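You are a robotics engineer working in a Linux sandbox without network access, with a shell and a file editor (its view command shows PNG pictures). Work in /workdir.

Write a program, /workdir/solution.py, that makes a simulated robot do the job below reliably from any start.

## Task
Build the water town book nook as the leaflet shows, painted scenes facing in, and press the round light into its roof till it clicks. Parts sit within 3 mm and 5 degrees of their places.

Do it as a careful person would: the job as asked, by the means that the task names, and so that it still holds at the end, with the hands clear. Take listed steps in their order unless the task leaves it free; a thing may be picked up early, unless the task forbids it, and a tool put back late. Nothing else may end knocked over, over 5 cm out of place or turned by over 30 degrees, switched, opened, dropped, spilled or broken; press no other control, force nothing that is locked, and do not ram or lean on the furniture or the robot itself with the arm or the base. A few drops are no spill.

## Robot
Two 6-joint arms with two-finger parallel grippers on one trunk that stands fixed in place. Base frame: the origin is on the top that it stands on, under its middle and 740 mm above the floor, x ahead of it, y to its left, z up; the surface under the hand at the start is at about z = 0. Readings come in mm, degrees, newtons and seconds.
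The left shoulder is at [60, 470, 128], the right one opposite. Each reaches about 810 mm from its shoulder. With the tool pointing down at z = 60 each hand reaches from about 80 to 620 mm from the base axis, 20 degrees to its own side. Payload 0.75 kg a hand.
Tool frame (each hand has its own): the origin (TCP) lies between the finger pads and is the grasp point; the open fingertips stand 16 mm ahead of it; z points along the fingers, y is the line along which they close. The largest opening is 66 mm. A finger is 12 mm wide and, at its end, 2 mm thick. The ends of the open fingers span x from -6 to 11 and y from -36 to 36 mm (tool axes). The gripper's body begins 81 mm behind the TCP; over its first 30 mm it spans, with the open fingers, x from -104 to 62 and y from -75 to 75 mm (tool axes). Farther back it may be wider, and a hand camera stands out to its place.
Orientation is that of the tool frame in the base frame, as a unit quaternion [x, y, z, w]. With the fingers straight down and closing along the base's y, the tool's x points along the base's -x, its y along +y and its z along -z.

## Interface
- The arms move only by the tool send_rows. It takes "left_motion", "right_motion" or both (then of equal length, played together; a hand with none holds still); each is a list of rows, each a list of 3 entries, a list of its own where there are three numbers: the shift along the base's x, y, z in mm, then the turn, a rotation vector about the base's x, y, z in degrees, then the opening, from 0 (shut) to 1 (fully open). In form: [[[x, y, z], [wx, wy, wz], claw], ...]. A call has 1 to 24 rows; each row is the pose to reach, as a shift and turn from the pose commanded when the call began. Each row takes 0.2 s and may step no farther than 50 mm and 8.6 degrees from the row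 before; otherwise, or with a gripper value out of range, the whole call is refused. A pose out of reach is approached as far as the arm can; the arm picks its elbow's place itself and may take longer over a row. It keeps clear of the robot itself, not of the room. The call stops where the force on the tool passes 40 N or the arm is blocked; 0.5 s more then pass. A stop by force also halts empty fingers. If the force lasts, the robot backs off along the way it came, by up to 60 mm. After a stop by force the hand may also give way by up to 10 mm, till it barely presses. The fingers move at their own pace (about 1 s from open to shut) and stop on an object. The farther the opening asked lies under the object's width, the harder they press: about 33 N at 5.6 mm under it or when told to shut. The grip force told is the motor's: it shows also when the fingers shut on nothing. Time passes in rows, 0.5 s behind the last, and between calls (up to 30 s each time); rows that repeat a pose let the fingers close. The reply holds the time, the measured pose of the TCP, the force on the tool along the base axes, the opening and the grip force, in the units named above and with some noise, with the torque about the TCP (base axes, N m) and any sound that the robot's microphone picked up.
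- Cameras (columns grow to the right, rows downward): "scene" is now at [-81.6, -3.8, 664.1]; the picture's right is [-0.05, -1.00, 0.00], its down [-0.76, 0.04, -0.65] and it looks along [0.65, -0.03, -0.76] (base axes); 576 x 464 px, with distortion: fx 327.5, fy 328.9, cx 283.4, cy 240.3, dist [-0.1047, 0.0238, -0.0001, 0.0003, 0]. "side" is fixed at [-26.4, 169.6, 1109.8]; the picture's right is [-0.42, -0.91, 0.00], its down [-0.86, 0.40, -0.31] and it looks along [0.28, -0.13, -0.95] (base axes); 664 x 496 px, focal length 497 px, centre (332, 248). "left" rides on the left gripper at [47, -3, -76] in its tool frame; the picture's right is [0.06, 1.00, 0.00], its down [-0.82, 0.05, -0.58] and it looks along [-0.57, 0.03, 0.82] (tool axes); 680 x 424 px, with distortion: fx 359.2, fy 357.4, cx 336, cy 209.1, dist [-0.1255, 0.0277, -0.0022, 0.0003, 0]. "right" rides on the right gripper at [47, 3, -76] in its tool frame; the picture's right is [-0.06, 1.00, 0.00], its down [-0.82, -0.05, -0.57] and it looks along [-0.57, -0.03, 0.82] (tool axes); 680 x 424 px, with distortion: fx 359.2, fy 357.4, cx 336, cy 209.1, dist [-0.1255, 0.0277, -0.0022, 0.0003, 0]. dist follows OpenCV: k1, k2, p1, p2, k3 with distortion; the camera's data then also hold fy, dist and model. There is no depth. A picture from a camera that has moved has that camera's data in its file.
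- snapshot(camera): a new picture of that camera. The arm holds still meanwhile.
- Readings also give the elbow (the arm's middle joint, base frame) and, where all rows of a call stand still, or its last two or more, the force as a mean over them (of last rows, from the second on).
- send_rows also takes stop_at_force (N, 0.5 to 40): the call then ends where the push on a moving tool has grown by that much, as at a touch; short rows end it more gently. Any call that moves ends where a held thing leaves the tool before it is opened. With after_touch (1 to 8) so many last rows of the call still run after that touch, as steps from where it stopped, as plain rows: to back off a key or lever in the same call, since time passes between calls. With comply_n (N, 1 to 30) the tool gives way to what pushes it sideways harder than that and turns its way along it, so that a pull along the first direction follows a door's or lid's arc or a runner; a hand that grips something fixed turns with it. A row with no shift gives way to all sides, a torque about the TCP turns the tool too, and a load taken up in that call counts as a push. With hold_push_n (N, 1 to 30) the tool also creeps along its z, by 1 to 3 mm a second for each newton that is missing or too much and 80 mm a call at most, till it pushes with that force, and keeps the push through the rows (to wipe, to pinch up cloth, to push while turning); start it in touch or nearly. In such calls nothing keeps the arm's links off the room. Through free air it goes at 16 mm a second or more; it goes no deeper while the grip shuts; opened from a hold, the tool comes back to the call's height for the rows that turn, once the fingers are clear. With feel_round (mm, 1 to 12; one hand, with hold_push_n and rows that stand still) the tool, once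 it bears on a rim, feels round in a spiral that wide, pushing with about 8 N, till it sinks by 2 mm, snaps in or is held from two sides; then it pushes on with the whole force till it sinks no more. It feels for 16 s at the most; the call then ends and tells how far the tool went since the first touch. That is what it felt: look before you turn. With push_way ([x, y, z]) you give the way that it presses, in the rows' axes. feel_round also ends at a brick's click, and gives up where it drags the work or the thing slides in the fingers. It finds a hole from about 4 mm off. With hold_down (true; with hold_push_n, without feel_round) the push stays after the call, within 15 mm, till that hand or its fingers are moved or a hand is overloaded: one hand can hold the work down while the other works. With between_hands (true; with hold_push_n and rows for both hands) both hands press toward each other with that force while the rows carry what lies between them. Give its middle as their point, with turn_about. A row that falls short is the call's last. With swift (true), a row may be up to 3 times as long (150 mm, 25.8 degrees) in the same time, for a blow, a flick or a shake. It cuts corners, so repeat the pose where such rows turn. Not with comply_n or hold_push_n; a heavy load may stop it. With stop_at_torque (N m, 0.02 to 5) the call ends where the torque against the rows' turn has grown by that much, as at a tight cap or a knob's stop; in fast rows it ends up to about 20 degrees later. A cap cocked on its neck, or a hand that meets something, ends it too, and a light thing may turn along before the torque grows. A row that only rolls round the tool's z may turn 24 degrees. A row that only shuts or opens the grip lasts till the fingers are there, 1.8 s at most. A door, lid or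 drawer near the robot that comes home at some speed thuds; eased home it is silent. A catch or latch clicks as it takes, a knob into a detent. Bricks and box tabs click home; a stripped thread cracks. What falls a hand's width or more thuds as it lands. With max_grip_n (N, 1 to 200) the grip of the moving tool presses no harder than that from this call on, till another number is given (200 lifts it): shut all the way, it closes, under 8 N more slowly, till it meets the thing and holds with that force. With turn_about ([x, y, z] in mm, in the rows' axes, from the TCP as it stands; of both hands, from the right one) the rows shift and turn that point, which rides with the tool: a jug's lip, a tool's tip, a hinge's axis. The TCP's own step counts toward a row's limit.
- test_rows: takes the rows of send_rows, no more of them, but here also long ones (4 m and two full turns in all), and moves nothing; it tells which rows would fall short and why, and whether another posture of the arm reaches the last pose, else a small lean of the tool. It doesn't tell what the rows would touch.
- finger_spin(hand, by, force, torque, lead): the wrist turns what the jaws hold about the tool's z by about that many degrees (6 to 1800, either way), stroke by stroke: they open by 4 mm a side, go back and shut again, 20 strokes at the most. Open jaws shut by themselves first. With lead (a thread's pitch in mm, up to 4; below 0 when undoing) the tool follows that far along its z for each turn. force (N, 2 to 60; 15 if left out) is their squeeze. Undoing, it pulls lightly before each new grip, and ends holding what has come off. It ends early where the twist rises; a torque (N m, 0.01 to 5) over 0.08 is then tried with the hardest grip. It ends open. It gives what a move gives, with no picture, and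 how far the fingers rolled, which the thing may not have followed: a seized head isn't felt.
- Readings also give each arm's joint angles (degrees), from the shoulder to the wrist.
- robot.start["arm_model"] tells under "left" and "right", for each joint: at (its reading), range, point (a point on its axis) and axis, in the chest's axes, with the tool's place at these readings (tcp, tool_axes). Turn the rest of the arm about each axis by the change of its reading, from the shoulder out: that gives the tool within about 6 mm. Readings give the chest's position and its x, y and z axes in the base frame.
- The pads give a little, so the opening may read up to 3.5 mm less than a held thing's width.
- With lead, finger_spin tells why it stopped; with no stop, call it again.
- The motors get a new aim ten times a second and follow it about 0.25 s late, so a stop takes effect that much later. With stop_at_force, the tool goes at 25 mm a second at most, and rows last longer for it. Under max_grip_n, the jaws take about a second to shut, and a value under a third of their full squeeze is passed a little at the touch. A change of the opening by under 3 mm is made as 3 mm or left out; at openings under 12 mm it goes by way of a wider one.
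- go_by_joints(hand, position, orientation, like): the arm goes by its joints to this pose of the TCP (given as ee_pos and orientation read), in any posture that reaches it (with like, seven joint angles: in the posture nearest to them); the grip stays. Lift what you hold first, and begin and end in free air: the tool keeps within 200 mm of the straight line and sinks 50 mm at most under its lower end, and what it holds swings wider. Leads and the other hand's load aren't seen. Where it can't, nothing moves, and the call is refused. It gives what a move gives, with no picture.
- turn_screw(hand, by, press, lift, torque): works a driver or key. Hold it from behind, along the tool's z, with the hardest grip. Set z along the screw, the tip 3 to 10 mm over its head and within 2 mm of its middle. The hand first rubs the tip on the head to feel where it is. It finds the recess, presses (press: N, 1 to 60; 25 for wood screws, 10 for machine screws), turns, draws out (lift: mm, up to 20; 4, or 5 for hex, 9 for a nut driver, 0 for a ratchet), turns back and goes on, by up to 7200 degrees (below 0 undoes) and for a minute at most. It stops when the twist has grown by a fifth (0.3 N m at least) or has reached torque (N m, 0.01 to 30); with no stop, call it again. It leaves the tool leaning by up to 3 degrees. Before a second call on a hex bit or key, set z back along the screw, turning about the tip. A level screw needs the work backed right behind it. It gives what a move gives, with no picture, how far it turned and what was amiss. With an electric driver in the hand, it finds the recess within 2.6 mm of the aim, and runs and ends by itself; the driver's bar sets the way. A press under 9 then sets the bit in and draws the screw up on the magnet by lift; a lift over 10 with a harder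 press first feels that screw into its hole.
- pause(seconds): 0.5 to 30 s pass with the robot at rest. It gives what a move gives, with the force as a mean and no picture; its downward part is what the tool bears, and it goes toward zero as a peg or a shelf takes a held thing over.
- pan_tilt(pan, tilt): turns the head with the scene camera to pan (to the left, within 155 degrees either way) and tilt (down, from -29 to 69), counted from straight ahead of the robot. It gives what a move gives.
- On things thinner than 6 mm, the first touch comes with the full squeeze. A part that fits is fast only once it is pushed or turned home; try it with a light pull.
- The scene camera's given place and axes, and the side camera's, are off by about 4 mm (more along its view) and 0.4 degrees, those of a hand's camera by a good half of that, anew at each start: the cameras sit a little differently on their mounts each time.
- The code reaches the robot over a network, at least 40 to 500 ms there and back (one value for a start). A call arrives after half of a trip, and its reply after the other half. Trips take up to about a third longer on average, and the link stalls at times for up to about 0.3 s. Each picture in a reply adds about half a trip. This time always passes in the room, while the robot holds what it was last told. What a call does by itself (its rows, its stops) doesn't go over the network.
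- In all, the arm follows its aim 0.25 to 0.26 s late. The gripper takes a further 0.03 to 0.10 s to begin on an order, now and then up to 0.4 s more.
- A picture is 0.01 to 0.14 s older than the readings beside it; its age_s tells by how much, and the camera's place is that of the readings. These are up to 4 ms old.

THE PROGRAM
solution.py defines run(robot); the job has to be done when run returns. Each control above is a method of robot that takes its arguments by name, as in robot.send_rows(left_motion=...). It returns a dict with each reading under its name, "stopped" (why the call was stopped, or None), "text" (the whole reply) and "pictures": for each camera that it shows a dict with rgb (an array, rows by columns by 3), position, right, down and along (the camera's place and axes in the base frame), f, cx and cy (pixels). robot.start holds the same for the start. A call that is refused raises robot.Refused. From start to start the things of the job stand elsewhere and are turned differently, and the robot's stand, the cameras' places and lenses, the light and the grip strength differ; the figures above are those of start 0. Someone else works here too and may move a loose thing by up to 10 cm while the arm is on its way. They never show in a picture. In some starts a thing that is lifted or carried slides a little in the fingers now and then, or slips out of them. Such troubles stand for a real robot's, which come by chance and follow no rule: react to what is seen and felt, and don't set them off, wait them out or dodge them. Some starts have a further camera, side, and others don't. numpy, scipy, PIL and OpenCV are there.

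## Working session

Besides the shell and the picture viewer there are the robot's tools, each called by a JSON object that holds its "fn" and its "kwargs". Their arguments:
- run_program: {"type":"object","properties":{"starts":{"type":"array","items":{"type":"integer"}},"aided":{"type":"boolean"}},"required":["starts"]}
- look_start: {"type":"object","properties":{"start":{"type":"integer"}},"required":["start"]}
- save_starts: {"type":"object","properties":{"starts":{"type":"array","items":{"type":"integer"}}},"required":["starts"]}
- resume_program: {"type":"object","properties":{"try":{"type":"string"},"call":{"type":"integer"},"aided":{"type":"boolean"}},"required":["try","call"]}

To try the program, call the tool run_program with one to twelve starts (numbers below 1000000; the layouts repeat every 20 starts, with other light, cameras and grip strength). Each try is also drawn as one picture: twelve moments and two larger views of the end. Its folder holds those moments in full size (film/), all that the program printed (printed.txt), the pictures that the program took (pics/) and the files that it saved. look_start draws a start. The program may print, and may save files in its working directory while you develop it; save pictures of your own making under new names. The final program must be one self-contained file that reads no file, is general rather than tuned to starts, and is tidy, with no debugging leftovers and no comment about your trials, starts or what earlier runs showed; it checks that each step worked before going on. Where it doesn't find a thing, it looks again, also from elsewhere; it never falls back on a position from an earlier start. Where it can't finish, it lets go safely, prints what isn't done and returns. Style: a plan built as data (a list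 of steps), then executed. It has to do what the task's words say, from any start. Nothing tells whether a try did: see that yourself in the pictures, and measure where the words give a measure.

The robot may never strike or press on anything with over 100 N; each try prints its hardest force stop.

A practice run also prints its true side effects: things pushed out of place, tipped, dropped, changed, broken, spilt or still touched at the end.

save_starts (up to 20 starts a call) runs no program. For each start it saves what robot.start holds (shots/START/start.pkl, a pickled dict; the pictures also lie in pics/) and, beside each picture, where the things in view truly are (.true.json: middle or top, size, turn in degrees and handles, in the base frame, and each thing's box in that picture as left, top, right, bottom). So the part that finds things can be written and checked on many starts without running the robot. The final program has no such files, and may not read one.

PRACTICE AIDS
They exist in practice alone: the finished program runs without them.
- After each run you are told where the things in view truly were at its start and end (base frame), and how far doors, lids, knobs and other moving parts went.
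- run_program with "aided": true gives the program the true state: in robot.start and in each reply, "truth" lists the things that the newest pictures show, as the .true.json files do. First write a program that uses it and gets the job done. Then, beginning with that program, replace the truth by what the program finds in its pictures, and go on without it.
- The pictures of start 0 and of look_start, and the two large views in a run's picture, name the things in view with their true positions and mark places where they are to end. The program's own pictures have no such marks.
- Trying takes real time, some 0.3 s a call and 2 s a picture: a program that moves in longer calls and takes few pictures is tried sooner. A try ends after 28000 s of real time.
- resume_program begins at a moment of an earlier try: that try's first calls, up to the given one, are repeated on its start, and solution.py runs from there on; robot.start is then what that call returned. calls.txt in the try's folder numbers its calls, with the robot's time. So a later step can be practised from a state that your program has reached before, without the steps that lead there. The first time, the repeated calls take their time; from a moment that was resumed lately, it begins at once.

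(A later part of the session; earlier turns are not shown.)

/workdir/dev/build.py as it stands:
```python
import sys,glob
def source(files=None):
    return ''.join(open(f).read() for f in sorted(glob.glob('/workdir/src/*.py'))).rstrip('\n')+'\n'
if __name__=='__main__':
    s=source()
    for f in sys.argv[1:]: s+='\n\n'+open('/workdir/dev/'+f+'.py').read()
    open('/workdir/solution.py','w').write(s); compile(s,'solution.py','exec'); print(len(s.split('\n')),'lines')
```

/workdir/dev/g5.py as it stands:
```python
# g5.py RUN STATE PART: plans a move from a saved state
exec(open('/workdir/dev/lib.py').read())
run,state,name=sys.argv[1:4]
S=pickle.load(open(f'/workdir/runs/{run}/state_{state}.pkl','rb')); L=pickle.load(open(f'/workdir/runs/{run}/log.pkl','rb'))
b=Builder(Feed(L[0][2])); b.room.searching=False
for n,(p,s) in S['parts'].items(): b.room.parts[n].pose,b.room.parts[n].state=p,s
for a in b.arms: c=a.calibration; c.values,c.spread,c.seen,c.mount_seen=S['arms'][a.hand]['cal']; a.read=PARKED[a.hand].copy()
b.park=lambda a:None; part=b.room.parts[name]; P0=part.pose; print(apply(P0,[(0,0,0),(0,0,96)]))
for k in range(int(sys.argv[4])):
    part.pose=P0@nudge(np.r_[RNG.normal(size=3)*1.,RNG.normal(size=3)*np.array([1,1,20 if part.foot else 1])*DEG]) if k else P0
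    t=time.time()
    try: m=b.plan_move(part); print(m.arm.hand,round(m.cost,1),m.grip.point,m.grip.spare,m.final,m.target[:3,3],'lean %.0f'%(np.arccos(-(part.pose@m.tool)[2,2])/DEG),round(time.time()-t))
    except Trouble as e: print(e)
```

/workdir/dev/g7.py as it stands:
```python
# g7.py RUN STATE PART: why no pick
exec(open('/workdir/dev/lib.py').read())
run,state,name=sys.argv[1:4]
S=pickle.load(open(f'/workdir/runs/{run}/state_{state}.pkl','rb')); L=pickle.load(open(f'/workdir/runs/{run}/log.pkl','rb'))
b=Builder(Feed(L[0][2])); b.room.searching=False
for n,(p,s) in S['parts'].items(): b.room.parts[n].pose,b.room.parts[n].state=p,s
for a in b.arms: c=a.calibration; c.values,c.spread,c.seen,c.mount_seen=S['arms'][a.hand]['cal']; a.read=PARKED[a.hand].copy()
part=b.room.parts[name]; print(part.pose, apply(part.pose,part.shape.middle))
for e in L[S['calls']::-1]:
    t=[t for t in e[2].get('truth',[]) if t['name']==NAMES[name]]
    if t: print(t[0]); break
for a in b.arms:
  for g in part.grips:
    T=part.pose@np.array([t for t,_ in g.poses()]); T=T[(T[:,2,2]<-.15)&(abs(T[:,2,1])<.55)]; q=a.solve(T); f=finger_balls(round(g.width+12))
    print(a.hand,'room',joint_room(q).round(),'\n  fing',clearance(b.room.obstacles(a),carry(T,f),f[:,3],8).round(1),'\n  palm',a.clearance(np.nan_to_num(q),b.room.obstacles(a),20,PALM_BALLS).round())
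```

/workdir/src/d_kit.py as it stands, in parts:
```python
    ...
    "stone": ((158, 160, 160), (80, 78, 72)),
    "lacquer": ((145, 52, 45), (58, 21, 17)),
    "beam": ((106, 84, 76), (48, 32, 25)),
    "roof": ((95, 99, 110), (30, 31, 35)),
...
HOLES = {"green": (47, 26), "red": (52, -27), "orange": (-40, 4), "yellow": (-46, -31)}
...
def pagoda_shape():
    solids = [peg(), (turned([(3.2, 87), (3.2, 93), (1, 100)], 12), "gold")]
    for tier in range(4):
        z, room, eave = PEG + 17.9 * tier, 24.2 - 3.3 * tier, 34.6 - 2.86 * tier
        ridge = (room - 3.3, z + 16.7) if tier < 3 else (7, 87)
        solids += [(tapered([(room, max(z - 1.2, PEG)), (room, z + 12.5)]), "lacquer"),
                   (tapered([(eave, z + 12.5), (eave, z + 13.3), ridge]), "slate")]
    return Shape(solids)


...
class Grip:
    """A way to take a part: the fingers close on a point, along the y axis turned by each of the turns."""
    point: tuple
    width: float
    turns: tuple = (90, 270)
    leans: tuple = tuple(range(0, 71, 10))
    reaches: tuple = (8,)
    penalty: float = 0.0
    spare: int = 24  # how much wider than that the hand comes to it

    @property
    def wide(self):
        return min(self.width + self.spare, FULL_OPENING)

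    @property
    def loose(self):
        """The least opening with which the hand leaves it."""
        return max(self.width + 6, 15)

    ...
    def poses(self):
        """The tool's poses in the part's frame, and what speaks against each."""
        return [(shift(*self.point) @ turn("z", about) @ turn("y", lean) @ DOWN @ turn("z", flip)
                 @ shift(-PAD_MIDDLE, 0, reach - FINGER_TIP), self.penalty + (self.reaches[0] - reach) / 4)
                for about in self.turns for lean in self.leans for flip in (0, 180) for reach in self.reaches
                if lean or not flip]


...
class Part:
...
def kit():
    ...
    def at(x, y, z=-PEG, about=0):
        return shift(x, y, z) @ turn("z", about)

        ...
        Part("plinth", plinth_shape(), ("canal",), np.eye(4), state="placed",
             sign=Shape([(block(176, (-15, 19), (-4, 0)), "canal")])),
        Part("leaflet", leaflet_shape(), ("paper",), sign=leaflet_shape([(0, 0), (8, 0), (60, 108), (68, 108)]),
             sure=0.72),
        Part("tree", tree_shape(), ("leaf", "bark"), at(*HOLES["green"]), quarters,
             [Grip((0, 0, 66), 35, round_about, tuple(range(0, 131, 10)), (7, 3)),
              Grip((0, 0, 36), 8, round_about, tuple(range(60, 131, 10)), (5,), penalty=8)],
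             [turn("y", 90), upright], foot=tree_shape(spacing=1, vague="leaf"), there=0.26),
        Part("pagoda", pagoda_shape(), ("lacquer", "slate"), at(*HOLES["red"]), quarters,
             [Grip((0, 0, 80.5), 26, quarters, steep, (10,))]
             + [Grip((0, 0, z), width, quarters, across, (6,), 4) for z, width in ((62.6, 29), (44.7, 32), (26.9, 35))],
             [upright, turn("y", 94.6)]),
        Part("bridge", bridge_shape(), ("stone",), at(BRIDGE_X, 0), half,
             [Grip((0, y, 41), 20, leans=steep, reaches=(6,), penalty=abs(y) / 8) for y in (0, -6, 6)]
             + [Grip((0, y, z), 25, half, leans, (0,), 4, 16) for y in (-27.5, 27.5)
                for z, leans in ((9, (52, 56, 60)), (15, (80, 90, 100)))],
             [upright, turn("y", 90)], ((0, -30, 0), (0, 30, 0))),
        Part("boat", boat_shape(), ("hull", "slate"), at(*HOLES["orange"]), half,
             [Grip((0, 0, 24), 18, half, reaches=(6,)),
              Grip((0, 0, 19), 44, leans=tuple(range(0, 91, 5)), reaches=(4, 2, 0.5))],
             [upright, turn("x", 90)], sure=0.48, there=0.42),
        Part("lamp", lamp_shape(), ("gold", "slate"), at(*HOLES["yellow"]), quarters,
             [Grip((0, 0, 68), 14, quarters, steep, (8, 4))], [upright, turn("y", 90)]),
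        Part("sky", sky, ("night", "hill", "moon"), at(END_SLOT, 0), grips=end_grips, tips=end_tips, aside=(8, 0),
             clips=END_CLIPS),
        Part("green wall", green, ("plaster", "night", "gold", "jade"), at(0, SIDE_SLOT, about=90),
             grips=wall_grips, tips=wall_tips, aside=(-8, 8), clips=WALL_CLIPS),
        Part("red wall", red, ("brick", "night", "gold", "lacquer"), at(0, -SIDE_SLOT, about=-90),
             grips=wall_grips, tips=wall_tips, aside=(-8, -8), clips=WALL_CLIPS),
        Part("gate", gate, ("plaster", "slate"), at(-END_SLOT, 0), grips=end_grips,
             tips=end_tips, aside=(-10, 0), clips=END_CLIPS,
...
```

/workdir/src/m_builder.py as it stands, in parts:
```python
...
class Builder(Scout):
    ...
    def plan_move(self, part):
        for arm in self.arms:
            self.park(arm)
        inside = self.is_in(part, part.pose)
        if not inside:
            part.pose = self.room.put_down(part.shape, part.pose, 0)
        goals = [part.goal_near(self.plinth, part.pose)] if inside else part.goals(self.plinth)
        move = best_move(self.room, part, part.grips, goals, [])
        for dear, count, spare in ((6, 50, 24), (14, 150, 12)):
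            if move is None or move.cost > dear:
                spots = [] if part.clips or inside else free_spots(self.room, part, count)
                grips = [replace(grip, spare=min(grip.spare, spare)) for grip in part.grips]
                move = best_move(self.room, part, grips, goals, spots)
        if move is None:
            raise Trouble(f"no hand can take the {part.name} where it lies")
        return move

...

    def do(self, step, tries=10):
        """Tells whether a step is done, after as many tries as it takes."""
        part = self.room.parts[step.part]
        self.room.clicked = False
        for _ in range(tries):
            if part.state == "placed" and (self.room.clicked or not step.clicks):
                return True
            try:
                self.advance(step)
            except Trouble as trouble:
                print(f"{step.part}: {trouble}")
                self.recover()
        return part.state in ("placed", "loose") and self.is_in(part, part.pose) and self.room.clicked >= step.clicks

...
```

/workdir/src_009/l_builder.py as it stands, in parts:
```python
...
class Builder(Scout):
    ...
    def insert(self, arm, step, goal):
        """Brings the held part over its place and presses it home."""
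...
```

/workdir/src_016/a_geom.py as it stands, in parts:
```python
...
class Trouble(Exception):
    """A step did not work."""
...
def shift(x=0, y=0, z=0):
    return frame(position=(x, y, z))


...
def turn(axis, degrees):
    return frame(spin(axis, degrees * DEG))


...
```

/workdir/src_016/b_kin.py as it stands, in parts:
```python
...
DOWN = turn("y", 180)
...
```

```bash
cd /workdir && python - <<'EOF'
import sys; sys.path.insert(0,'dev'); from ed import ed
ed('src/d_kit.py',
'''    "lacquer": ((145, 52, 45), (58, 21, 17)),
''','''    "lacquer": ((172, 72, 64), (58, 23, 19)),
    "tile": ((90, 92, 96), (27, 22, 22)),
''','''(eave, z + 13.3), ridge]), "slate")]''','''(eave, z + 13.3), ridge]), "tile")]''',
'''("lacquer", "slate"), at(*HOLES["red"])''','''("lacquer", "tile"), at(*HOLES["red"])''',
'''[upright, turn("y", 94.6)]),''','''[upright, turn("y", 94.6)], sure=0.45, there=0.4),''',
'''[Grip((0, 0, 68), 14, quarters, steep, (8, 4))], [upright, turn("y", 90)]),''',
'''[Grip((0, 0, 68), 14, quarters, steep, (8, 4, 1)), Grip((0, 0, 32), 5.5, quarters, across, (3,), 4)],
             [upright, turn("y", 90)]),''')
ed('src/m_builder.py','''        if move is None:
            raise Trouble(f"no hand''','''        if move is None:
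            part.state = "loose" if inside else "lost"
            raise Trouble(f"no hand''','def do(self, step, tries=10)','def do(self, step, tries=14)')
EOF
for r in 500 503 507 512; do echo == $r; grep -A22 -E "move bridge .* lean 60 .* 9\.\]" runs/017_start$r/trace.txt | grep -A9 "lay_down" | grep -E "bear|open|steer" | tail -n +2| cut -c13-150; done
```

```text
== 500
    steer l [ 0.8 -0.2 -5.4] [-0.2 -0.2  0.1] -> [ 0.7 -0.3 -0.5] [ 0.1 -0.2 -0. ] F [-0.1  1.8  3.4]
    bear 3 moved [ 0.1 -0.1  0. ] [ 0.  -0.1  0. ] F [-0.3  1.8  6.5] w 21.1
    bear 0 moved [-0.1  0.4  0.2] [ 0.2 -0.   0.1] F [ 0.2 -0.1 -1.2] w 21.1
    open l 37 -> 36.9
== 503
    steer r [ 1.1  0.4 -6.6] [0.2 0.  0.6] -> [0.5 0.2 0.2] [0.4 0.1 0.4] F [-2.4 -3.1  2.1]
    bear 3 moved [-0.2  0.6 -0.7] [0.2 0.3 0.2] F [ 0.3 -0.6  5.2] w 21.3
    bear 0 moved [-0.   0.2 -0.2] [-0.3  0.1  0.1] F [ 0.4  1.1 -1.8] w 21.3
    open r 41 -> 41.4
== 507
    steer r [ 1.   0.6 -6.1] [-0.2  0.   0.1] -> [0.3 0.3 1. ] [ 0.1 -0.  -0.2] F [0.5 0.4 1.6]
    bear 3 moved [-0.   0.7 -1.2] [0.  0.4 0.2] F [0.  0.9 5.3] w 21.1
    bear 0 moved [-0. -0. -0.] [-0.1  0.   0.1] F [ 0.5  1.4 -1.8] w 21.1
    open r 41 -> 41.0
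    steer r [  0.2   1.4 -20.4] [-0.1  0.1 -0.3] -> [0.4 1.5 0.5] [ 0.1 -0.  -0. ] F [ 0.3 -0.9  2.9]
    steer r [ 0.4  1.5 -5.5] [ 0.1 -0.  -0. ] -> [-0.  -0.  -0.6] [-0.1  0.1 -0.3] F [0.2 1.4 3.3]
    bear 3 moved [-0.9 -0.3 -2.9] [ 0.3  0.4 -0.2] F [-1.1  0.2  2.4] w 21.1
    bear 0 moved [ 0.1  0.  -0.1] [0.1 0.  0.1] F [-2.3  1.6 -0.3] w 21.1
    open r 41 -> 41.0
== 512
    steer l [ 0.5 -0.3 -5.2] [-0.3  0.  -0.4] -> [ 0.1 -0.2 -1.4] [-0.3  0.3 -0.6] F [-3.6  2.2  8. ]
    bear 3 moved [ 0.1 -0.3 -0.2] [ 0.3 -0.  -0.3] F [-0.8  1.6  8.9] w 21.2
    bear 0 moved [0.  0.  0.1] [-0.1 -0.   0.1] F [ 1.  -2.3  0.1] w 21.2
    open l 41 -> 41.2
    steer l [ -0.3   0.7 -21.5] [0.1 0.  0.1] -> [0.4 0.1 0.6] [-0.1 -0.3 -0.6] F [-0.3 -0.4  3.2]
    steer l [ 0.4  0.1 -5.4] [-0.1 -0.3 -0.6] -> [0.2 0.4 0.4] [-0.2 -0.1 -0.5] F [-1.7  0.8  2.9]
    bear 3 moved [ 0.1 -0.  -0.4] [ 0.1  0.1 -0. ] F [1.1 1.  6.9] w 21.2
    bear 0 moved [-0.1 -0.2 -0.1] [ 0.3 -0.1 -0.2] F [-0.1 -1.4 -2.2] w 21.2
    open l 41 -> 41.2
```

```bash
cd /workdir && export OMP_NUM_THREADS=1 OPENBLAS_NUM_THREADS=1; awk 'length>120' src/*.py; python dev/build.py rec trace e5; (timeout 550 python dev/refit.py 016_start4 > /tmp/a.txt 2>&1 &); python dev/g5.py 017_start503 sky lamp 2;  python dev/g5.py 017_start507 sky lamp 2; timeout 400 python dev/mock.py 18 2 5 | cut -c1-400; sleep 45; cat /tmp/a.txt
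```

```text
2412 lines
[[218.42  82.14  15.76]
 [290.49  18.73  16.68]]
right 9.7 (0, 0, 32) 24 False [ 117.84 -114.6     7.1 ] lean 3 2
left 9.8 (0, 0, 32) 24 False [128.66  -8.71   7.1 ] lean 4 2
[[195.67 129.45   7.83]
 [232.73  42.76  25.9 ]]
left 8.4 (0, 0, 68) 24 True [275.76 -69.29  17.  ] lean 34 2
no hand can take the lamp where it lies
18 tre:l100> tre:l50(-72,37)(-78,35) pag:r20(127,49)(151,42) bri:r10(64,30)(162,37) boa:l85> boa:r60> boa:r0(71,23)(127,39) lam:r20(110,25)(68,31) sky:l30(-132,60)(-50,39) gre:l10(-105,46)(-146,48) red:r10(32,64)(126,42) gat:l20(-133,55)(-172,52) bea:r20(144,47)(54,28) roo:r10(109,28)(57,20) lig:l30(-82,47)(-44,27) | clock 1164 calls 390 pics 169 cpu 44
2 tre:r90> tre:r60(102,28)(56,53) pag:l30(-37,54)(-109,47) bri:r10(73,39)(161,27) boa:r0(74,28)(140,29) lam:r20(77,49)(101,26) sky:l30(-147,53)(-73,33) gre:l10(-91,60)(-132,42) red:r10(63,57)(135,33) gat:l20(-171,60)(-119,37) bea:r10(31,38)(138,21) roo:r10(100,28)(53,27) lig:l30(-96,40)(-62,19) | clock 1111 calls 365 pics 165 cpu 37
5 tre:l90> tre:l50(-66,63)(-67,31) pag:l30(-38,58)(-137,42) bri:r10(123,43)(66,31) boa:l10(-99,22)(-55,39) lam:r20(81,49)(76,22) sky:l30(-125,57)(-54,33) gre:l10(-89,53)(-104,43) red:r10(160,42)(119,25) gat:l20(-126,51)(-165,44) bea:r10(118,37)(33,32) roo:r10(103,26)(41,19) lig:l30(-110,46)(-61,47) | clock 1093 calls 368 pics 165 cpu 37
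016_start400 13 tree T [0.72 0.85] [-2.3  0.2  0.3  0.8] 
016_start413 64 gate S [0.75 0.69] [ 0.6 -1.9  0.6  0. ] 
tree        20 match [0.65 0.79] min [0.47 0.63] rms [0.89 0.51 0.66 2.32]
pagoda      20 match [0.68 0.83] min [0.61 0.76] rms [0.44 0.43 0.96 0.56]
bridge      16 match [0.76 0.77] min [0.65 0.72] rms [0.32 0.51 0.37 0.17]
boat        20 match [0.57 0.78] min [0.48 0.71] rms [0.5  0.48 1.   0.6 ]
lamp        20 match [0.69 0.82] min [0.61 0.75] rms [0.37 0.55 0.37 0.5 ]
sky         20 match [0.78 0.8 ] min [0.63 0.74] rms [0.32 0.43 0.73 0.23]
green wall  22 match [0.71 0.83] min [0.62 0.71] rms [0.58 0.51 0.29 0.16]
red wall    20 match [0.8  0.76] min [0.71 0.46] rms [0.41 0.6  0.47 0.19]
gate        20 match [0.77 0.7 ] min [0.66 0.51] rms [0.53 0.8  0.67 0.2 ]
plinth      10 match [0.86 0.86] min [0.74 0.81] rms [0. 0. 0. 0.]
beam        20 match [0.66 0.7 ] min [0.59 0.6 ] rms [0.42 0.56 0.38 0.15]
roof        20 match [0.9  0.78] min [0.85 0.48] rms [0.51 0.56 0.6  0.14]
light       25 match [0.9 0.9] min [0.78 0.86] rms [0.6  0.59 0.44 0.  ]
```

{"fn": "run_program", "kwargs": {"starts": [601,607,614,619], "aided": true}}

```text
start 601: the program ran to its end; ended at 1996 s after 968 calls; force stops 0; side effects: none; picture: runs/018_start601/film.png
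truly, at the start (base frame, mm): red pagoda middle [392.0, 271.0, 59.0], turned -80.0 degrees; willow tree middle [613.0, 444.0, 18.0], turned 24.0 degrees; lamp post middle [255.0, 100.0, 48.0], turned -90.0 degrees; canal boat middle [201.0, 322.0, 19.0], turned -156.0 degrees; arched bridge middle [227.0, -195.0, 28.0], turned -174.0 degrees; night sky panel middle [475.0, 100.0, 91.0], turned -90.0 degrees; moon gate panel middle [475.0, 250.0, 91.0], turned -90.0 degrees; green side wall middle [350.0, 350.0, 91.0], turned -90.0 degrees; red side wall middle [360.0, -420.0, 91.0], turned 90.0 degrees; lantern beam middle [463.0, -193.0, 31.0], turned -145.0 degrees; nook roof middle [330.0, -325.0, 23.0], turned -90.0 degrees; round light middle [319.0, 294.0, 22.0], turned 174.0 degrees; book nook leaflet middle [625.0, -235.0, 133.0], turned -90.0 degrees
truly, at the end (base frame, mm): red pagoda middle [371.0, -61.0, 67.0], turned 90.0 degrees; willow tree middle [366.0, -8.0, 65.0], turned 0.0 degrees; lamp post middle [273.0, -65.0, 56.0], turned -88.0 degrees; canal boat middle [280.0, -30.0, 36.0], turned -90.0 degrees; arched bridge middle [304.0, 198.0, 22.0], turned 91.0 degrees; night sky panel middle [397.0, -34.0, 99.0], turned -90.0 degrees; moon gate panel middle [241.0, -34.0, 99.0], turned -90.0 degrees; green side wall middle [320.0, 16.0, 99.0], turned -90.0 degrees; red side wall middle [320.0, -85.0, 99.0], turned 90.0 degrees; lantern beam middle [320.0, -35.0, 159.0], turned -90.0 degrees; nook roof middle [330.0, -325.0, 23.0], turned -90.0 degrees; round light middle [319.0, 294.0, 22.0], turned 174.0 degrees; book nook leaflet middle [625.0, -235.0, 133.0], turned -90.0 degrees
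truly, parts that move: door lever turns from 0 (shut) to 40 (open) degrees: -0 at the start, -0 to -0 on the way, -0 at the end
bridge: no hand can take the bridge where it lies
bridge: the bridge is not where it was
bridge: the left arm stopped: stopped in row 8 (left hand): the held thing left the tool; the commanded pose is now the measured one
bridge: the bridge is not where it was
bridge: no hand can take the bridge where it lies
bridge: the bridge is not where it was
bridge: the bridge is not where it was
FAILED bridge
calls 969 clock 1996.4 cpu 137

start 607: the program ran to its end; ended at 1997 s after 971 calls; force stops 0; side effects: none; picture: runs/018_start607/film.png
truly, at the start (base frame, mm): red pagoda middle [302.0, 291.0, 59.0], turned 51.0 degrees; willow tree middle [390.0, 216.0, 27.0], turned 95.0 degrees; lamp post middle [255.0, 100.0, 48.0], turned -90.0 degrees; canal boat middle [85.0, 80.0, 19.0], turned -68.0 degrees; arched bridge middle [184.0, -224.0, 28.0], turned -180.0 degrees; night sky panel middle [475.0, 100.0, 91.0], turned -90.0 degrees; moon gate panel middle [475.0, 250.0, 91.0], turned -90.0 degrees; green side wall middle [350.0, 350.0, 91.0], turned -90.0 degrees; red side wall middle [360.0, -420.0, 91.0], turned 90.0 degrees; lantern beam middle [323.0, -371.0, 31.0], turned -157.0 degrees; nook roof middle [440.0, -201.0, 23.0], turned 1.0 degrees; round light middle [293.0, 174.0, 22.0], turned 108.0 degrees; nook plinth middle [320.0, -35.0, 20.0], turned -90.0 degrees; nook kit board middle [360.0, -35.0, 28.0], turned -90.0 degrees; book nook leaflet middle [625.0, -235.0, 133.0], turned -90.0 degrees
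truly, at the end (base frame, mm): red pagoda middle [372.0, -61.0, 67.0], turned 179.0 degrees; willow tree middle [367.0, -8.0, 65.0], turned 90.0 degrees; lamp post middle [274.0, -65.0, 56.0], turned 91.0 degrees; canal boat middle [279.0, -30.0, 36.0], turned 90.0 degrees; arched bridge middle [324.0, -34.0, 40.0], turned 90.0 degrees; night sky panel middle [401.0, -34.0, 99.0], turned -90.0 degrees; moon gate panel middle [242.0, -34.0, 99.0], turned -90.0 degrees; green side wall middle [320.0, 16.0, 99.0], turned -90.0 degrees; red side wall middle [320.0, -85.0, 99.0], turned 90.0 degrees; lantern beam middle [320.0, -35.0, 159.0], turned 90.0 degrees; nook roof middle [440.0, -201.0, 23.0], turned 1.0 degrees; round light middle [293.0, 174.0, 22.0], turned 108.0 degrees; book nook leaflet middle [625.0, -235.0, 133.0], turned -90.0 degrees
bridge: the bridge is not where it was
bridge: no hand can take the bridge where it lies
bridge: no hand can take the bridge where it lies
CHECK gate loose [-0.4 -0.4  0.9] [-0.  -2.3  0.2]
calls 972 clock 1997.1 cpu 124

start 614: the program ran to its end; ended at 2601 s after 1057 calls; force stops 0; side effects: none; picture: runs/018_start614/film.png
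truly, at the start (base frame, mm): red pagoda middle [303.0, 91.0, 59.0], turned 28.0 degrees; willow tree middle [462.0, -11.0, 27.0], turned -42.0 degrees; lamp post middle [255.0, 100.0, 48.0], turned -90.0 degrees; canal boat middle [115.0, -58.0, 19.0], turned -106.0 degrees; arched bridge middle [206.0, -180.0, 28.0], turned -177.0 degrees; night sky panel middle [475.0, 100.0, 91.0], turned -90.0 degrees; moon gate panel middle [475.0, 250.0, 91.0], turned -90.0 degrees; green side wall middle [350.0, 350.0, 91.0], turned -90.0 degrees; red side wall middle [360.0, -420.0, 91.0], turned 90.0 degrees; lantern beam middle [444.0, -195.0, 31.0], turned -53.0 degrees; nook roof middle [363.0, -329.0, 23.0], turned 83.0 degrees; round light middle [414.0, 67.0, 22.0], turned 16.0 degrees; nook plinth middle [320.0, -35.0, 20.0], turned -90.0 degrees; nook kit board middle [360.0, -35.0, 28.0], turned -90.0 degrees; book nook leaflet middle [625.0, -235.0, 133.0], turned -90.0 degrees
truly, at the end (base frame, mm): red pagoda middle [372.0, -62.0, 67.0], turned 180.0 degrees; willow tree middle [367.0, -9.0, 65.0], turned -90.0 degrees; lamp post middle [274.0, -66.0, 56.0], turned -89.0 degrees; canal boat middle [279.0, -31.0, 36.0], turned 90.0 degrees; arched bridge middle [324.0, -35.0, 40.0], turned -90.0 degrees; night sky panel middle [398.0, -35.0, 99.0], turned -90.0 degrees; moon gate panel middle [242.0, -35.0, 99.0], turned -90.0 degrees; green side wall middle [320.0, 16.0, 99.0], turned -90.0 degrees; red side wall middle [320.0, -85.0, 99.0], turned 90.0 degrees; lantern beam middle [320.0, -35.0, 159.0], turned -90.0 degrees; nook roof middle [363.0, -329.0, 23.0], turned 83.0 degrees; round light middle [414.0, 67.0, 22.0], turned 16.0 degrees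; book nook leaflet middle [625.0, -235.0, 133.0], turned -90.0 degrees
bridge: the bridge is not where it was
bridge: the bridge is not where it was
bridge: the bridge is not where it was
bridge: the bridge is not where it was
bridge: the bridge is not where it was
lamp: the lamp is not to be found
calls 1058 clock 2601.1 cpu 146

start 619: the program ran to its end; ended at 1222 s after 444 calls; force stops 0; side effects: nook lamp is still touched; picture: runs/018_start619/film.png
truly, at the start (base frame, mm): red pagoda middle [399.0, 95.0, 59.0], turned 70.0 degrees; willow tree middle [399.0, 162.0, 27.0], turned -78.0 degrees; lamp post middle [255.0, 100.0, 48.0], turned -90.0 degrees; canal boat middle [227.0, 206.0, 28.0], turned -141.0 degrees; arched bridge middle [286.0, -151.0, 32.0], turned 75.0 degrees; night sky panel middle [475.0, 100.0, 91.0], turned -90.0 degrees; moon gate panel middle [475.0, 250.0, 91.0], turned -90.0 degrees; green side wall middle [350.0, 350.0, 91.0], turned -90.0 degrees; red side wall middle [360.0, -420.0, 91.0], turned 90.0 degrees; lantern beam middle [442.0, -131.0, 31.0], turned -177.0 degrees; nook roof middle [330.0, -325.0, 23.0], turned -90.0 degrees; round light middle [477.0, 393.0, 20.0], turned -151.0 degrees; nook plinth middle [320.0, -35.0, 20.0], turned -90.0 degrees; nook kit board middle [360.0, -35.0, 28.0], turned -90.0 degrees; book nook leaflet middle [625.0, -235.0, 133.0], turned -90.0 degrees
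truly, at the end (base frame, mm): red pagoda middle [372.0, -61.0, 67.0], turned -90.0 degrees; willow tree middle [367.0, -8.0, 65.0], turned 88.0 degrees; lamp post middle [160.0, -57.0, 7.0], turned -136.0 degrees; canal boat middle [280.0, -31.0, 36.0], turned 90.0 degrees; arched bridge middle [230.0, -165.0, 19.0], turned 97.0 degrees; night sky panel middle [475.0, 100.0, 91.0], turned -90.0 degrees; moon gate panel middle [475.0, 250.0, 91.0], turned -90.0 degrees; green side wall middle [350.0, 350.0, 91.0], turned -90.0 degrees; red side wall middle [360.0, -420.0, 91.0], turned 90.0 degrees; lantern beam middle [442.0, -131.0, 31.0], turned -177.0 degrees; nook roof middle [330.0, -325.0, 23.0], turned -90.0 degrees; round light middle [477.0, 393.0, 20.0], turned -151.0 degrees; nook plinth middle [320.0, -34.0, 20.0], turned -90.0 degrees; nook kit board middle [360.0, -35.0, 28.0], turned -90.0 degrees; book nook leaflet middle [625.0, -235.0, 133.0], turned -90.0 degrees
bridge: no hand can take the bridge where it lies
bridge: no hand can take the bridge where it lies
bridge: no hand can take the bridge where it lies
bridge: no hand can take the bridge where it lies
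bridge: no hand can take the bridge where it lies
bridge: no hand can take the bridge where it lies
bridge: no hand can take the bridge where it lies
bridge: no hand can take the bridge where it lies
bridge: no hand can take the bridge where it lies
bridge: no hand can take the bridge where it lies
bridge: no hand can take the bridge where it lies
bridge: no hand can take the bridge where it lies
bridge: no hand can take the bridge where it lies
bridge: no hand can take the bridge where it lies
FAILED bridge
Traceback (most recent call last):
  File "solution.py", line 2287, in run
    try: job(rec)
         ~~~^^^^^
  File "solution.py", line 2407, in run
    if not b.do(step):
           ~~~~^^^^^^
  File "solution.py", line 2209, in do
    self.advance(step)
    ~~~~~~~~~~~~^^^^^^
  File "solution.py", line 2315, in g
    try: r = f(self, *a, **k)
             ~^^^^^^^^^^^^^^^
  File "solution.py", line 2192, in advance
    self.lay_down(self.move.target)
    ~~~~~~~~~~~~~^^^^^^^^^^^^^^^^^^
  File "solution.py", line 2315, in g
    try: r = f(self, *a, **k)
             ~^^^^^^^^^^^^^^^
  File "solution.py", line 2141, in lay_down
    self.let_go()
    ~~~~~~~~~~~^^
  File "solution.py", line 2315, in g
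    try: r = f(self, *a, **k)
             ~^^^^^^^^^^^^^^^
  File "solution.py", line 2127, in let_go
    opening = roomiest(arm, self.move.grip)
  File "solution.py", line 1717, in roomiest
    return min(range(grip.loose, grip.wide + 1, 2), key=cost)
               ~~~~~^^^^^^^^^^^^^^^^^^^^^^^^^^^^^^
TypeError: 'float' object cannot be interpreted as an integer

calls 445 clock 1222.3 cpu 143
```

```bash
cd /workdir && export OMP_NUM_THREADS=1 OPENBLAS_NUM_THREADS=1; python - <<'EOF'
import sys; sys.path.insert(0,'dev'); from ed import ed
ed('src/d_kit.py','Grip((0, 0, 32), 5.5,','Grip((0, 0, 32), 6,','    width: float\n','    width: int\n',
'''    spare: int = 24  # how much wider than that the hand comes to it
''','''    spare: int = 24  # how much wider than that the hand comes to it
    cant: float = 0.0  # a turn about the x axis, to meet slanted faces
''',
'''        return [(shift(*self.point) @ turn("z", about) @ turn("y", lean) @ DOWN @ turn("z", flip)
''','''        return [(shift(*self.point) @ turn("x", self.cant) @ turn("z", about) @ turn("y", lean) @ DOWN @ turn("z", flip)
''',
('''             + [Grip((0, y, z), 25,''','''             [upright, turn("y", 90)], ((0, -30'''),
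'''             + [Grip((0, 29.3 * side, z), 24, half, leans, (0,), 4, 16, 6 * side) for side in (-1, 1)
                for z, leans in ((9, (52, 56, 60)), (15, (80, 90, 100, 110, 120)))],
''')
EOF
awk 'length>120' src/*.py
python dev/g7.py 018_start619 boat bridge | tail -n +5 | cut -c1-200 | awk 'NR==1 || /^right/{p=1} /^left/{p=0} p' | tail -13
grep -hE "move bridge|locate|open . 0" runs/018_start601/trace.txt runs/018_start614/trace.txt | awk '/move/{p=/bridge/} p' | cut -c13-100 | head -70
```

```text
  palm []
right room [28. 28. 27. 27. 26. 26.] 
  fing [-2.4 -2.4 -2.4 -2.4 -2.3 -2.4] 
  palm [20. 20. 20. 20. 20. 20.]
right room [34. 34. 42. 37. 47. 30. 42. 24. 36. 21.] 
  fing [-1.4 -1.4 -2.2 -2.2 -3.  -3.  -3.8 -3.8 -4.6 -4.6] 
  palm [20. 20. 20. 20.  9. 20. -1. 19. -5.  5.]
right room [31. 30. 31. 30. 29. 29.] 
  fing [-4.2 -4.2 -4.2 -4.2 -4.2 -4.2] 
  palm [20. 20. 20. 20. 20. 20.]
right room [33. 33. 39. 39. 46. 34. 50. 27. 44. 22.] 
  fing [-2.  -2.  -2.  -2.  -2.8 -2.8 -3.6 -3.6 -4.4 -4.4] 
  palm [20. 20. 20. 20. 20. 20. 20. 20. 12. 20.]
move bridge right cost 2.8 lean 10 final
  locate o23 0.86 [-0.6 -1.1  0.6] [-0.3  0.  -0.2]
  locate o24 0.9 [0.3 0.1 0.1] [ 0.6 -0.2  0. ]
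    open r 0 -> 19.2
move bridge right cost 12.9 lean 90 [132. -57.  10.]
  locate o25 0.61 [ 0.2 -0.8 -0.2] [ 0.1  0.9 -0.3]
  locate o26 0.6 [-0.4  0.   0.1] [-0.2  0.3  0.4]
    open r 0 -> 21.7
move bridge left cost 9.6 lean 60 [249. 223.   9.]
  locate o27 0.8 [1.2 0.9 0.3] [-0.3  0.7 -0.3]
  locate o28 0.84 [0.2 0.  0.3] [ 0.1 -1.3  0.3]
    open l 0 -> 21.3
move bridge left cost 4.5 lean 0 [166.  78.   0.]
  locate o29 0.21 [0. 0. 0.] [0. 0. 0.]
TROUBLE in locate the bridge is not where it was
move bridge left cost 9.4 lean 60 [262. 250.   9.]
  locate o30 0.86 [ 1.2 -0.1  0.4] [-0.2 -1.2 -0.2]
  locate o31 0.87 [-0.1  0.2 -0. ] [0.1 0.3 0. ]
    open l 0 -> 21.0
move bridge left cost 9.0 lean 60 [261. 210.   9.]
  locate o32 0.86 [ 1.3  0.3 -0.2] [-0.2  0.   0.2]
  locate o33 0.86 [-0.1 -0.   0.1] [0.1 0.4 0.1]
    open l 0 -> 21.7
move bridge left cost 4.5 lean 0 [167. -25.   0.]
  locate o34 0.26 [0. 0. 0.] [0. 0. 0.]
TROUBLE in locate the bridge is not where it was
move bridge left cost 12.4 lean 90 [296. 242.  19.]
  locate o35 0.85 [ 1.1  0.1 -0.4] [-0.5 -1.  -0.5]
  locate o36 0.83 [-0.2  0.  -0.1] [0.  0.7 0.1]
    open l 0 -> 22.0
move bridge left cost 12.8 lean 90 [129. -74.  10.]
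  locate o37 0.77 [ 0.6 -1.4  1.9] [-1.2  0.1 -0.6]
  locate o38 0.77 [-0.2 -0.1  0.2] [0.  0.2 0.1]
    open l 0 -> 21.7
move bridge left cost 9.7 lean 60 [243. 250.   9.]
  locate o39 0.75 [ 0.9  1.7 -0.2] [0.1 1.5 1. ]
  locate o40 0.78 [-0.3 -0.1  0.2] [-0.1 -0.4 -0.3]
    open l 0 -> 21.0
move bridge left cost 4.6 lean 0 [155.  67.   0.]
  locate o41 0.24 [0. 0. 0.] [0. 0. 0.]
TROUBLE in locate the bridge is not where it was
move bridge left cost 9.0 lean 60 [286. 192.   9.]
  locate o42 0.86 [ 0.8 -0.4  0.1] [ 0.1 -1.1  0.3]
  locate o43 0.86 [0.1 0.  0.1] [-0.   0.2 -0. ]
    open l 0 -> 21.3
move bridge left cost 4.5 lean 0 [163.  29.   0.]
  locate o44 0.34 [0. 0. 0.] [0. 0. 0.]
TROUBLE in locate the bridge is not where it was
  locate o45 0.86 [-0.2  1.1 -1.7] [0. 0. 1.]
  locate o46 0.87 [0.  0.  0.1] [ 0.   0.  -0.1]
    open l 0 -> 43.0
  locate o51 0.78 [-1.1  0.7 -1.6] [-0.5 -0.  -0.5]
  locate o52 0.78 [ 0.3  0.1 -0.3] [-0.1 -0.1  0. ]
    open r 0 -> 12.9
  locate o53 0.74 [-0.4  1.  -0.4] [0.8 4.3 2.8]
  locate o54 0.83 [-1.1 -0.1  0.2] [-0.3 -0.   0.7]
    open l 0 -> 14.0
  locate o59 0.88 [0.8 0.1 0.8] [ 0.  -0.1  0.3]
  locate o60 0.92 [ 0.1  1.2 -0.8] [ 0.3 -0.1 -0.1]
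    open l 0 -> 4.2
  locate o65 0.9 [-1.1 -0.3  0.2] [ 0.1  0.2 -0. ]
  locate o66 0.9 [-0.3  0.3  0.3] [ 0.1  0.1 -0. ]
    open l 0 -> 4.5
  locate o71 0.87 [-1.6  2.   1.2] [-0.   0.3 -0.1]
  locate o72 0.87 [ 0.5 -0.3  0.4] [-0.1 -0.2  0. ]
    open r 0 -> 4.5
  locate o77 0.88 [-0.2 -0.1  0.6] [ 0.1 -0.   0. ]
  locate o78 0.92 [0.  1.2 0.8] [0.1 0.  0. ]
    open l 0 -> 4.2
  locate o83 0.7 [ 0.8 -2.3  0. ] [-0.4  0.2 -0.1]
```

```bash
cd /workdir && export OMP_NUM_THREADS=1 OPENBLAS_NUM_THREADS=1 && python dev/build.py rec trace e2 && wc -l solution.py && time python dev/g6.py bridge 30 | tail -40
```

```text
2395 lines
2394 solution.py
0 r 7.5 (0, -29.3, 9) 16 up lean 56 2 | 1 r 7.4 (0, 29.3, 9) 16 up lean 56 2 | 2 r 11.2 (0, 29.3, 15) 16 lying lean 110 2 | 3 r 10.9 (0, -29.3, 15) 16 lying lean 90 2 | 4 r 8.4 (0, 29.3, 9) 16 up lean 56 2 | 5 r 10.8 (0, 29.3, 15) 16 lying lean 90 2 | 6 r 8.0 (0, 29.3, 9) 16 up lean 56 2 | 7 r 10.5 (0, -29.3, 15) 16 lying lean 90 2 | 8 r 7.9 (0, 29.3, 9) 16 up lean 56 2 | 9 r 7.7 (0, -29.3, 9) 16 up lean 56 1 | 10 r 12.1 (0, 29.3, 15) 16 lying lean 90 2 | 11 r 7.5 (0, -29.3, 9) 16 up lean 56 2 | 12 r 10.9 (0, 29.3, 15) 12 lying lean 90 5 | 13 NONE [ 252. -152.   19.] picks 0 again 0 | 14 l 13.2 (0, -29.3, 15) 16 lying lean 110 2 | 15 r 10.6 (0, -29.3, 15) 16 lying lean 90 2 | 16 r 10.9 (0, 29.3, 15) 16 lying lean 90 2 | 17 r 7.3 (0, 29.3, 9) 16 up lean 56 2 | 18 r 9.1 (0, -29.3, 9) 16 up lean 56 2 | 19 r 10.9 (0, -29.3, 15) 16 lying lean 90 2 | 20 r 7.3 (0, -29.3, 9) 16 up lean 56 2 | 21 r 10.7 (0, 29.3, 15) 16 lying lean 90 2 | 22 r 7.9 (0, -29.3, 9) 16 up lean 56 1 | 23 r 10.8 (0, -29.3, 15) 16 lying lean 90 1 | 24 r 11.7 (0, -29.3, 15) 16 lying lean 90 1 | 25 r 7.5 (0, -29.3, 9) 16 up lean 56 1 | 26 r 8.5 (0, 29.3, 9) 12 up lean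 56 6 | 27 r 10.7 (0, 29.3, 9) 16 up lean 56 2 | 28 r 10.6 (0, 29.3, 15) 16 lying lean 90 2 | 29 r 7.3 (0, 29.3, 9) 12 up lean 56 5 | 
 bridge 29 of 30
real	1m24.968s
user	1m24.118s
sys	0m0.809s
```

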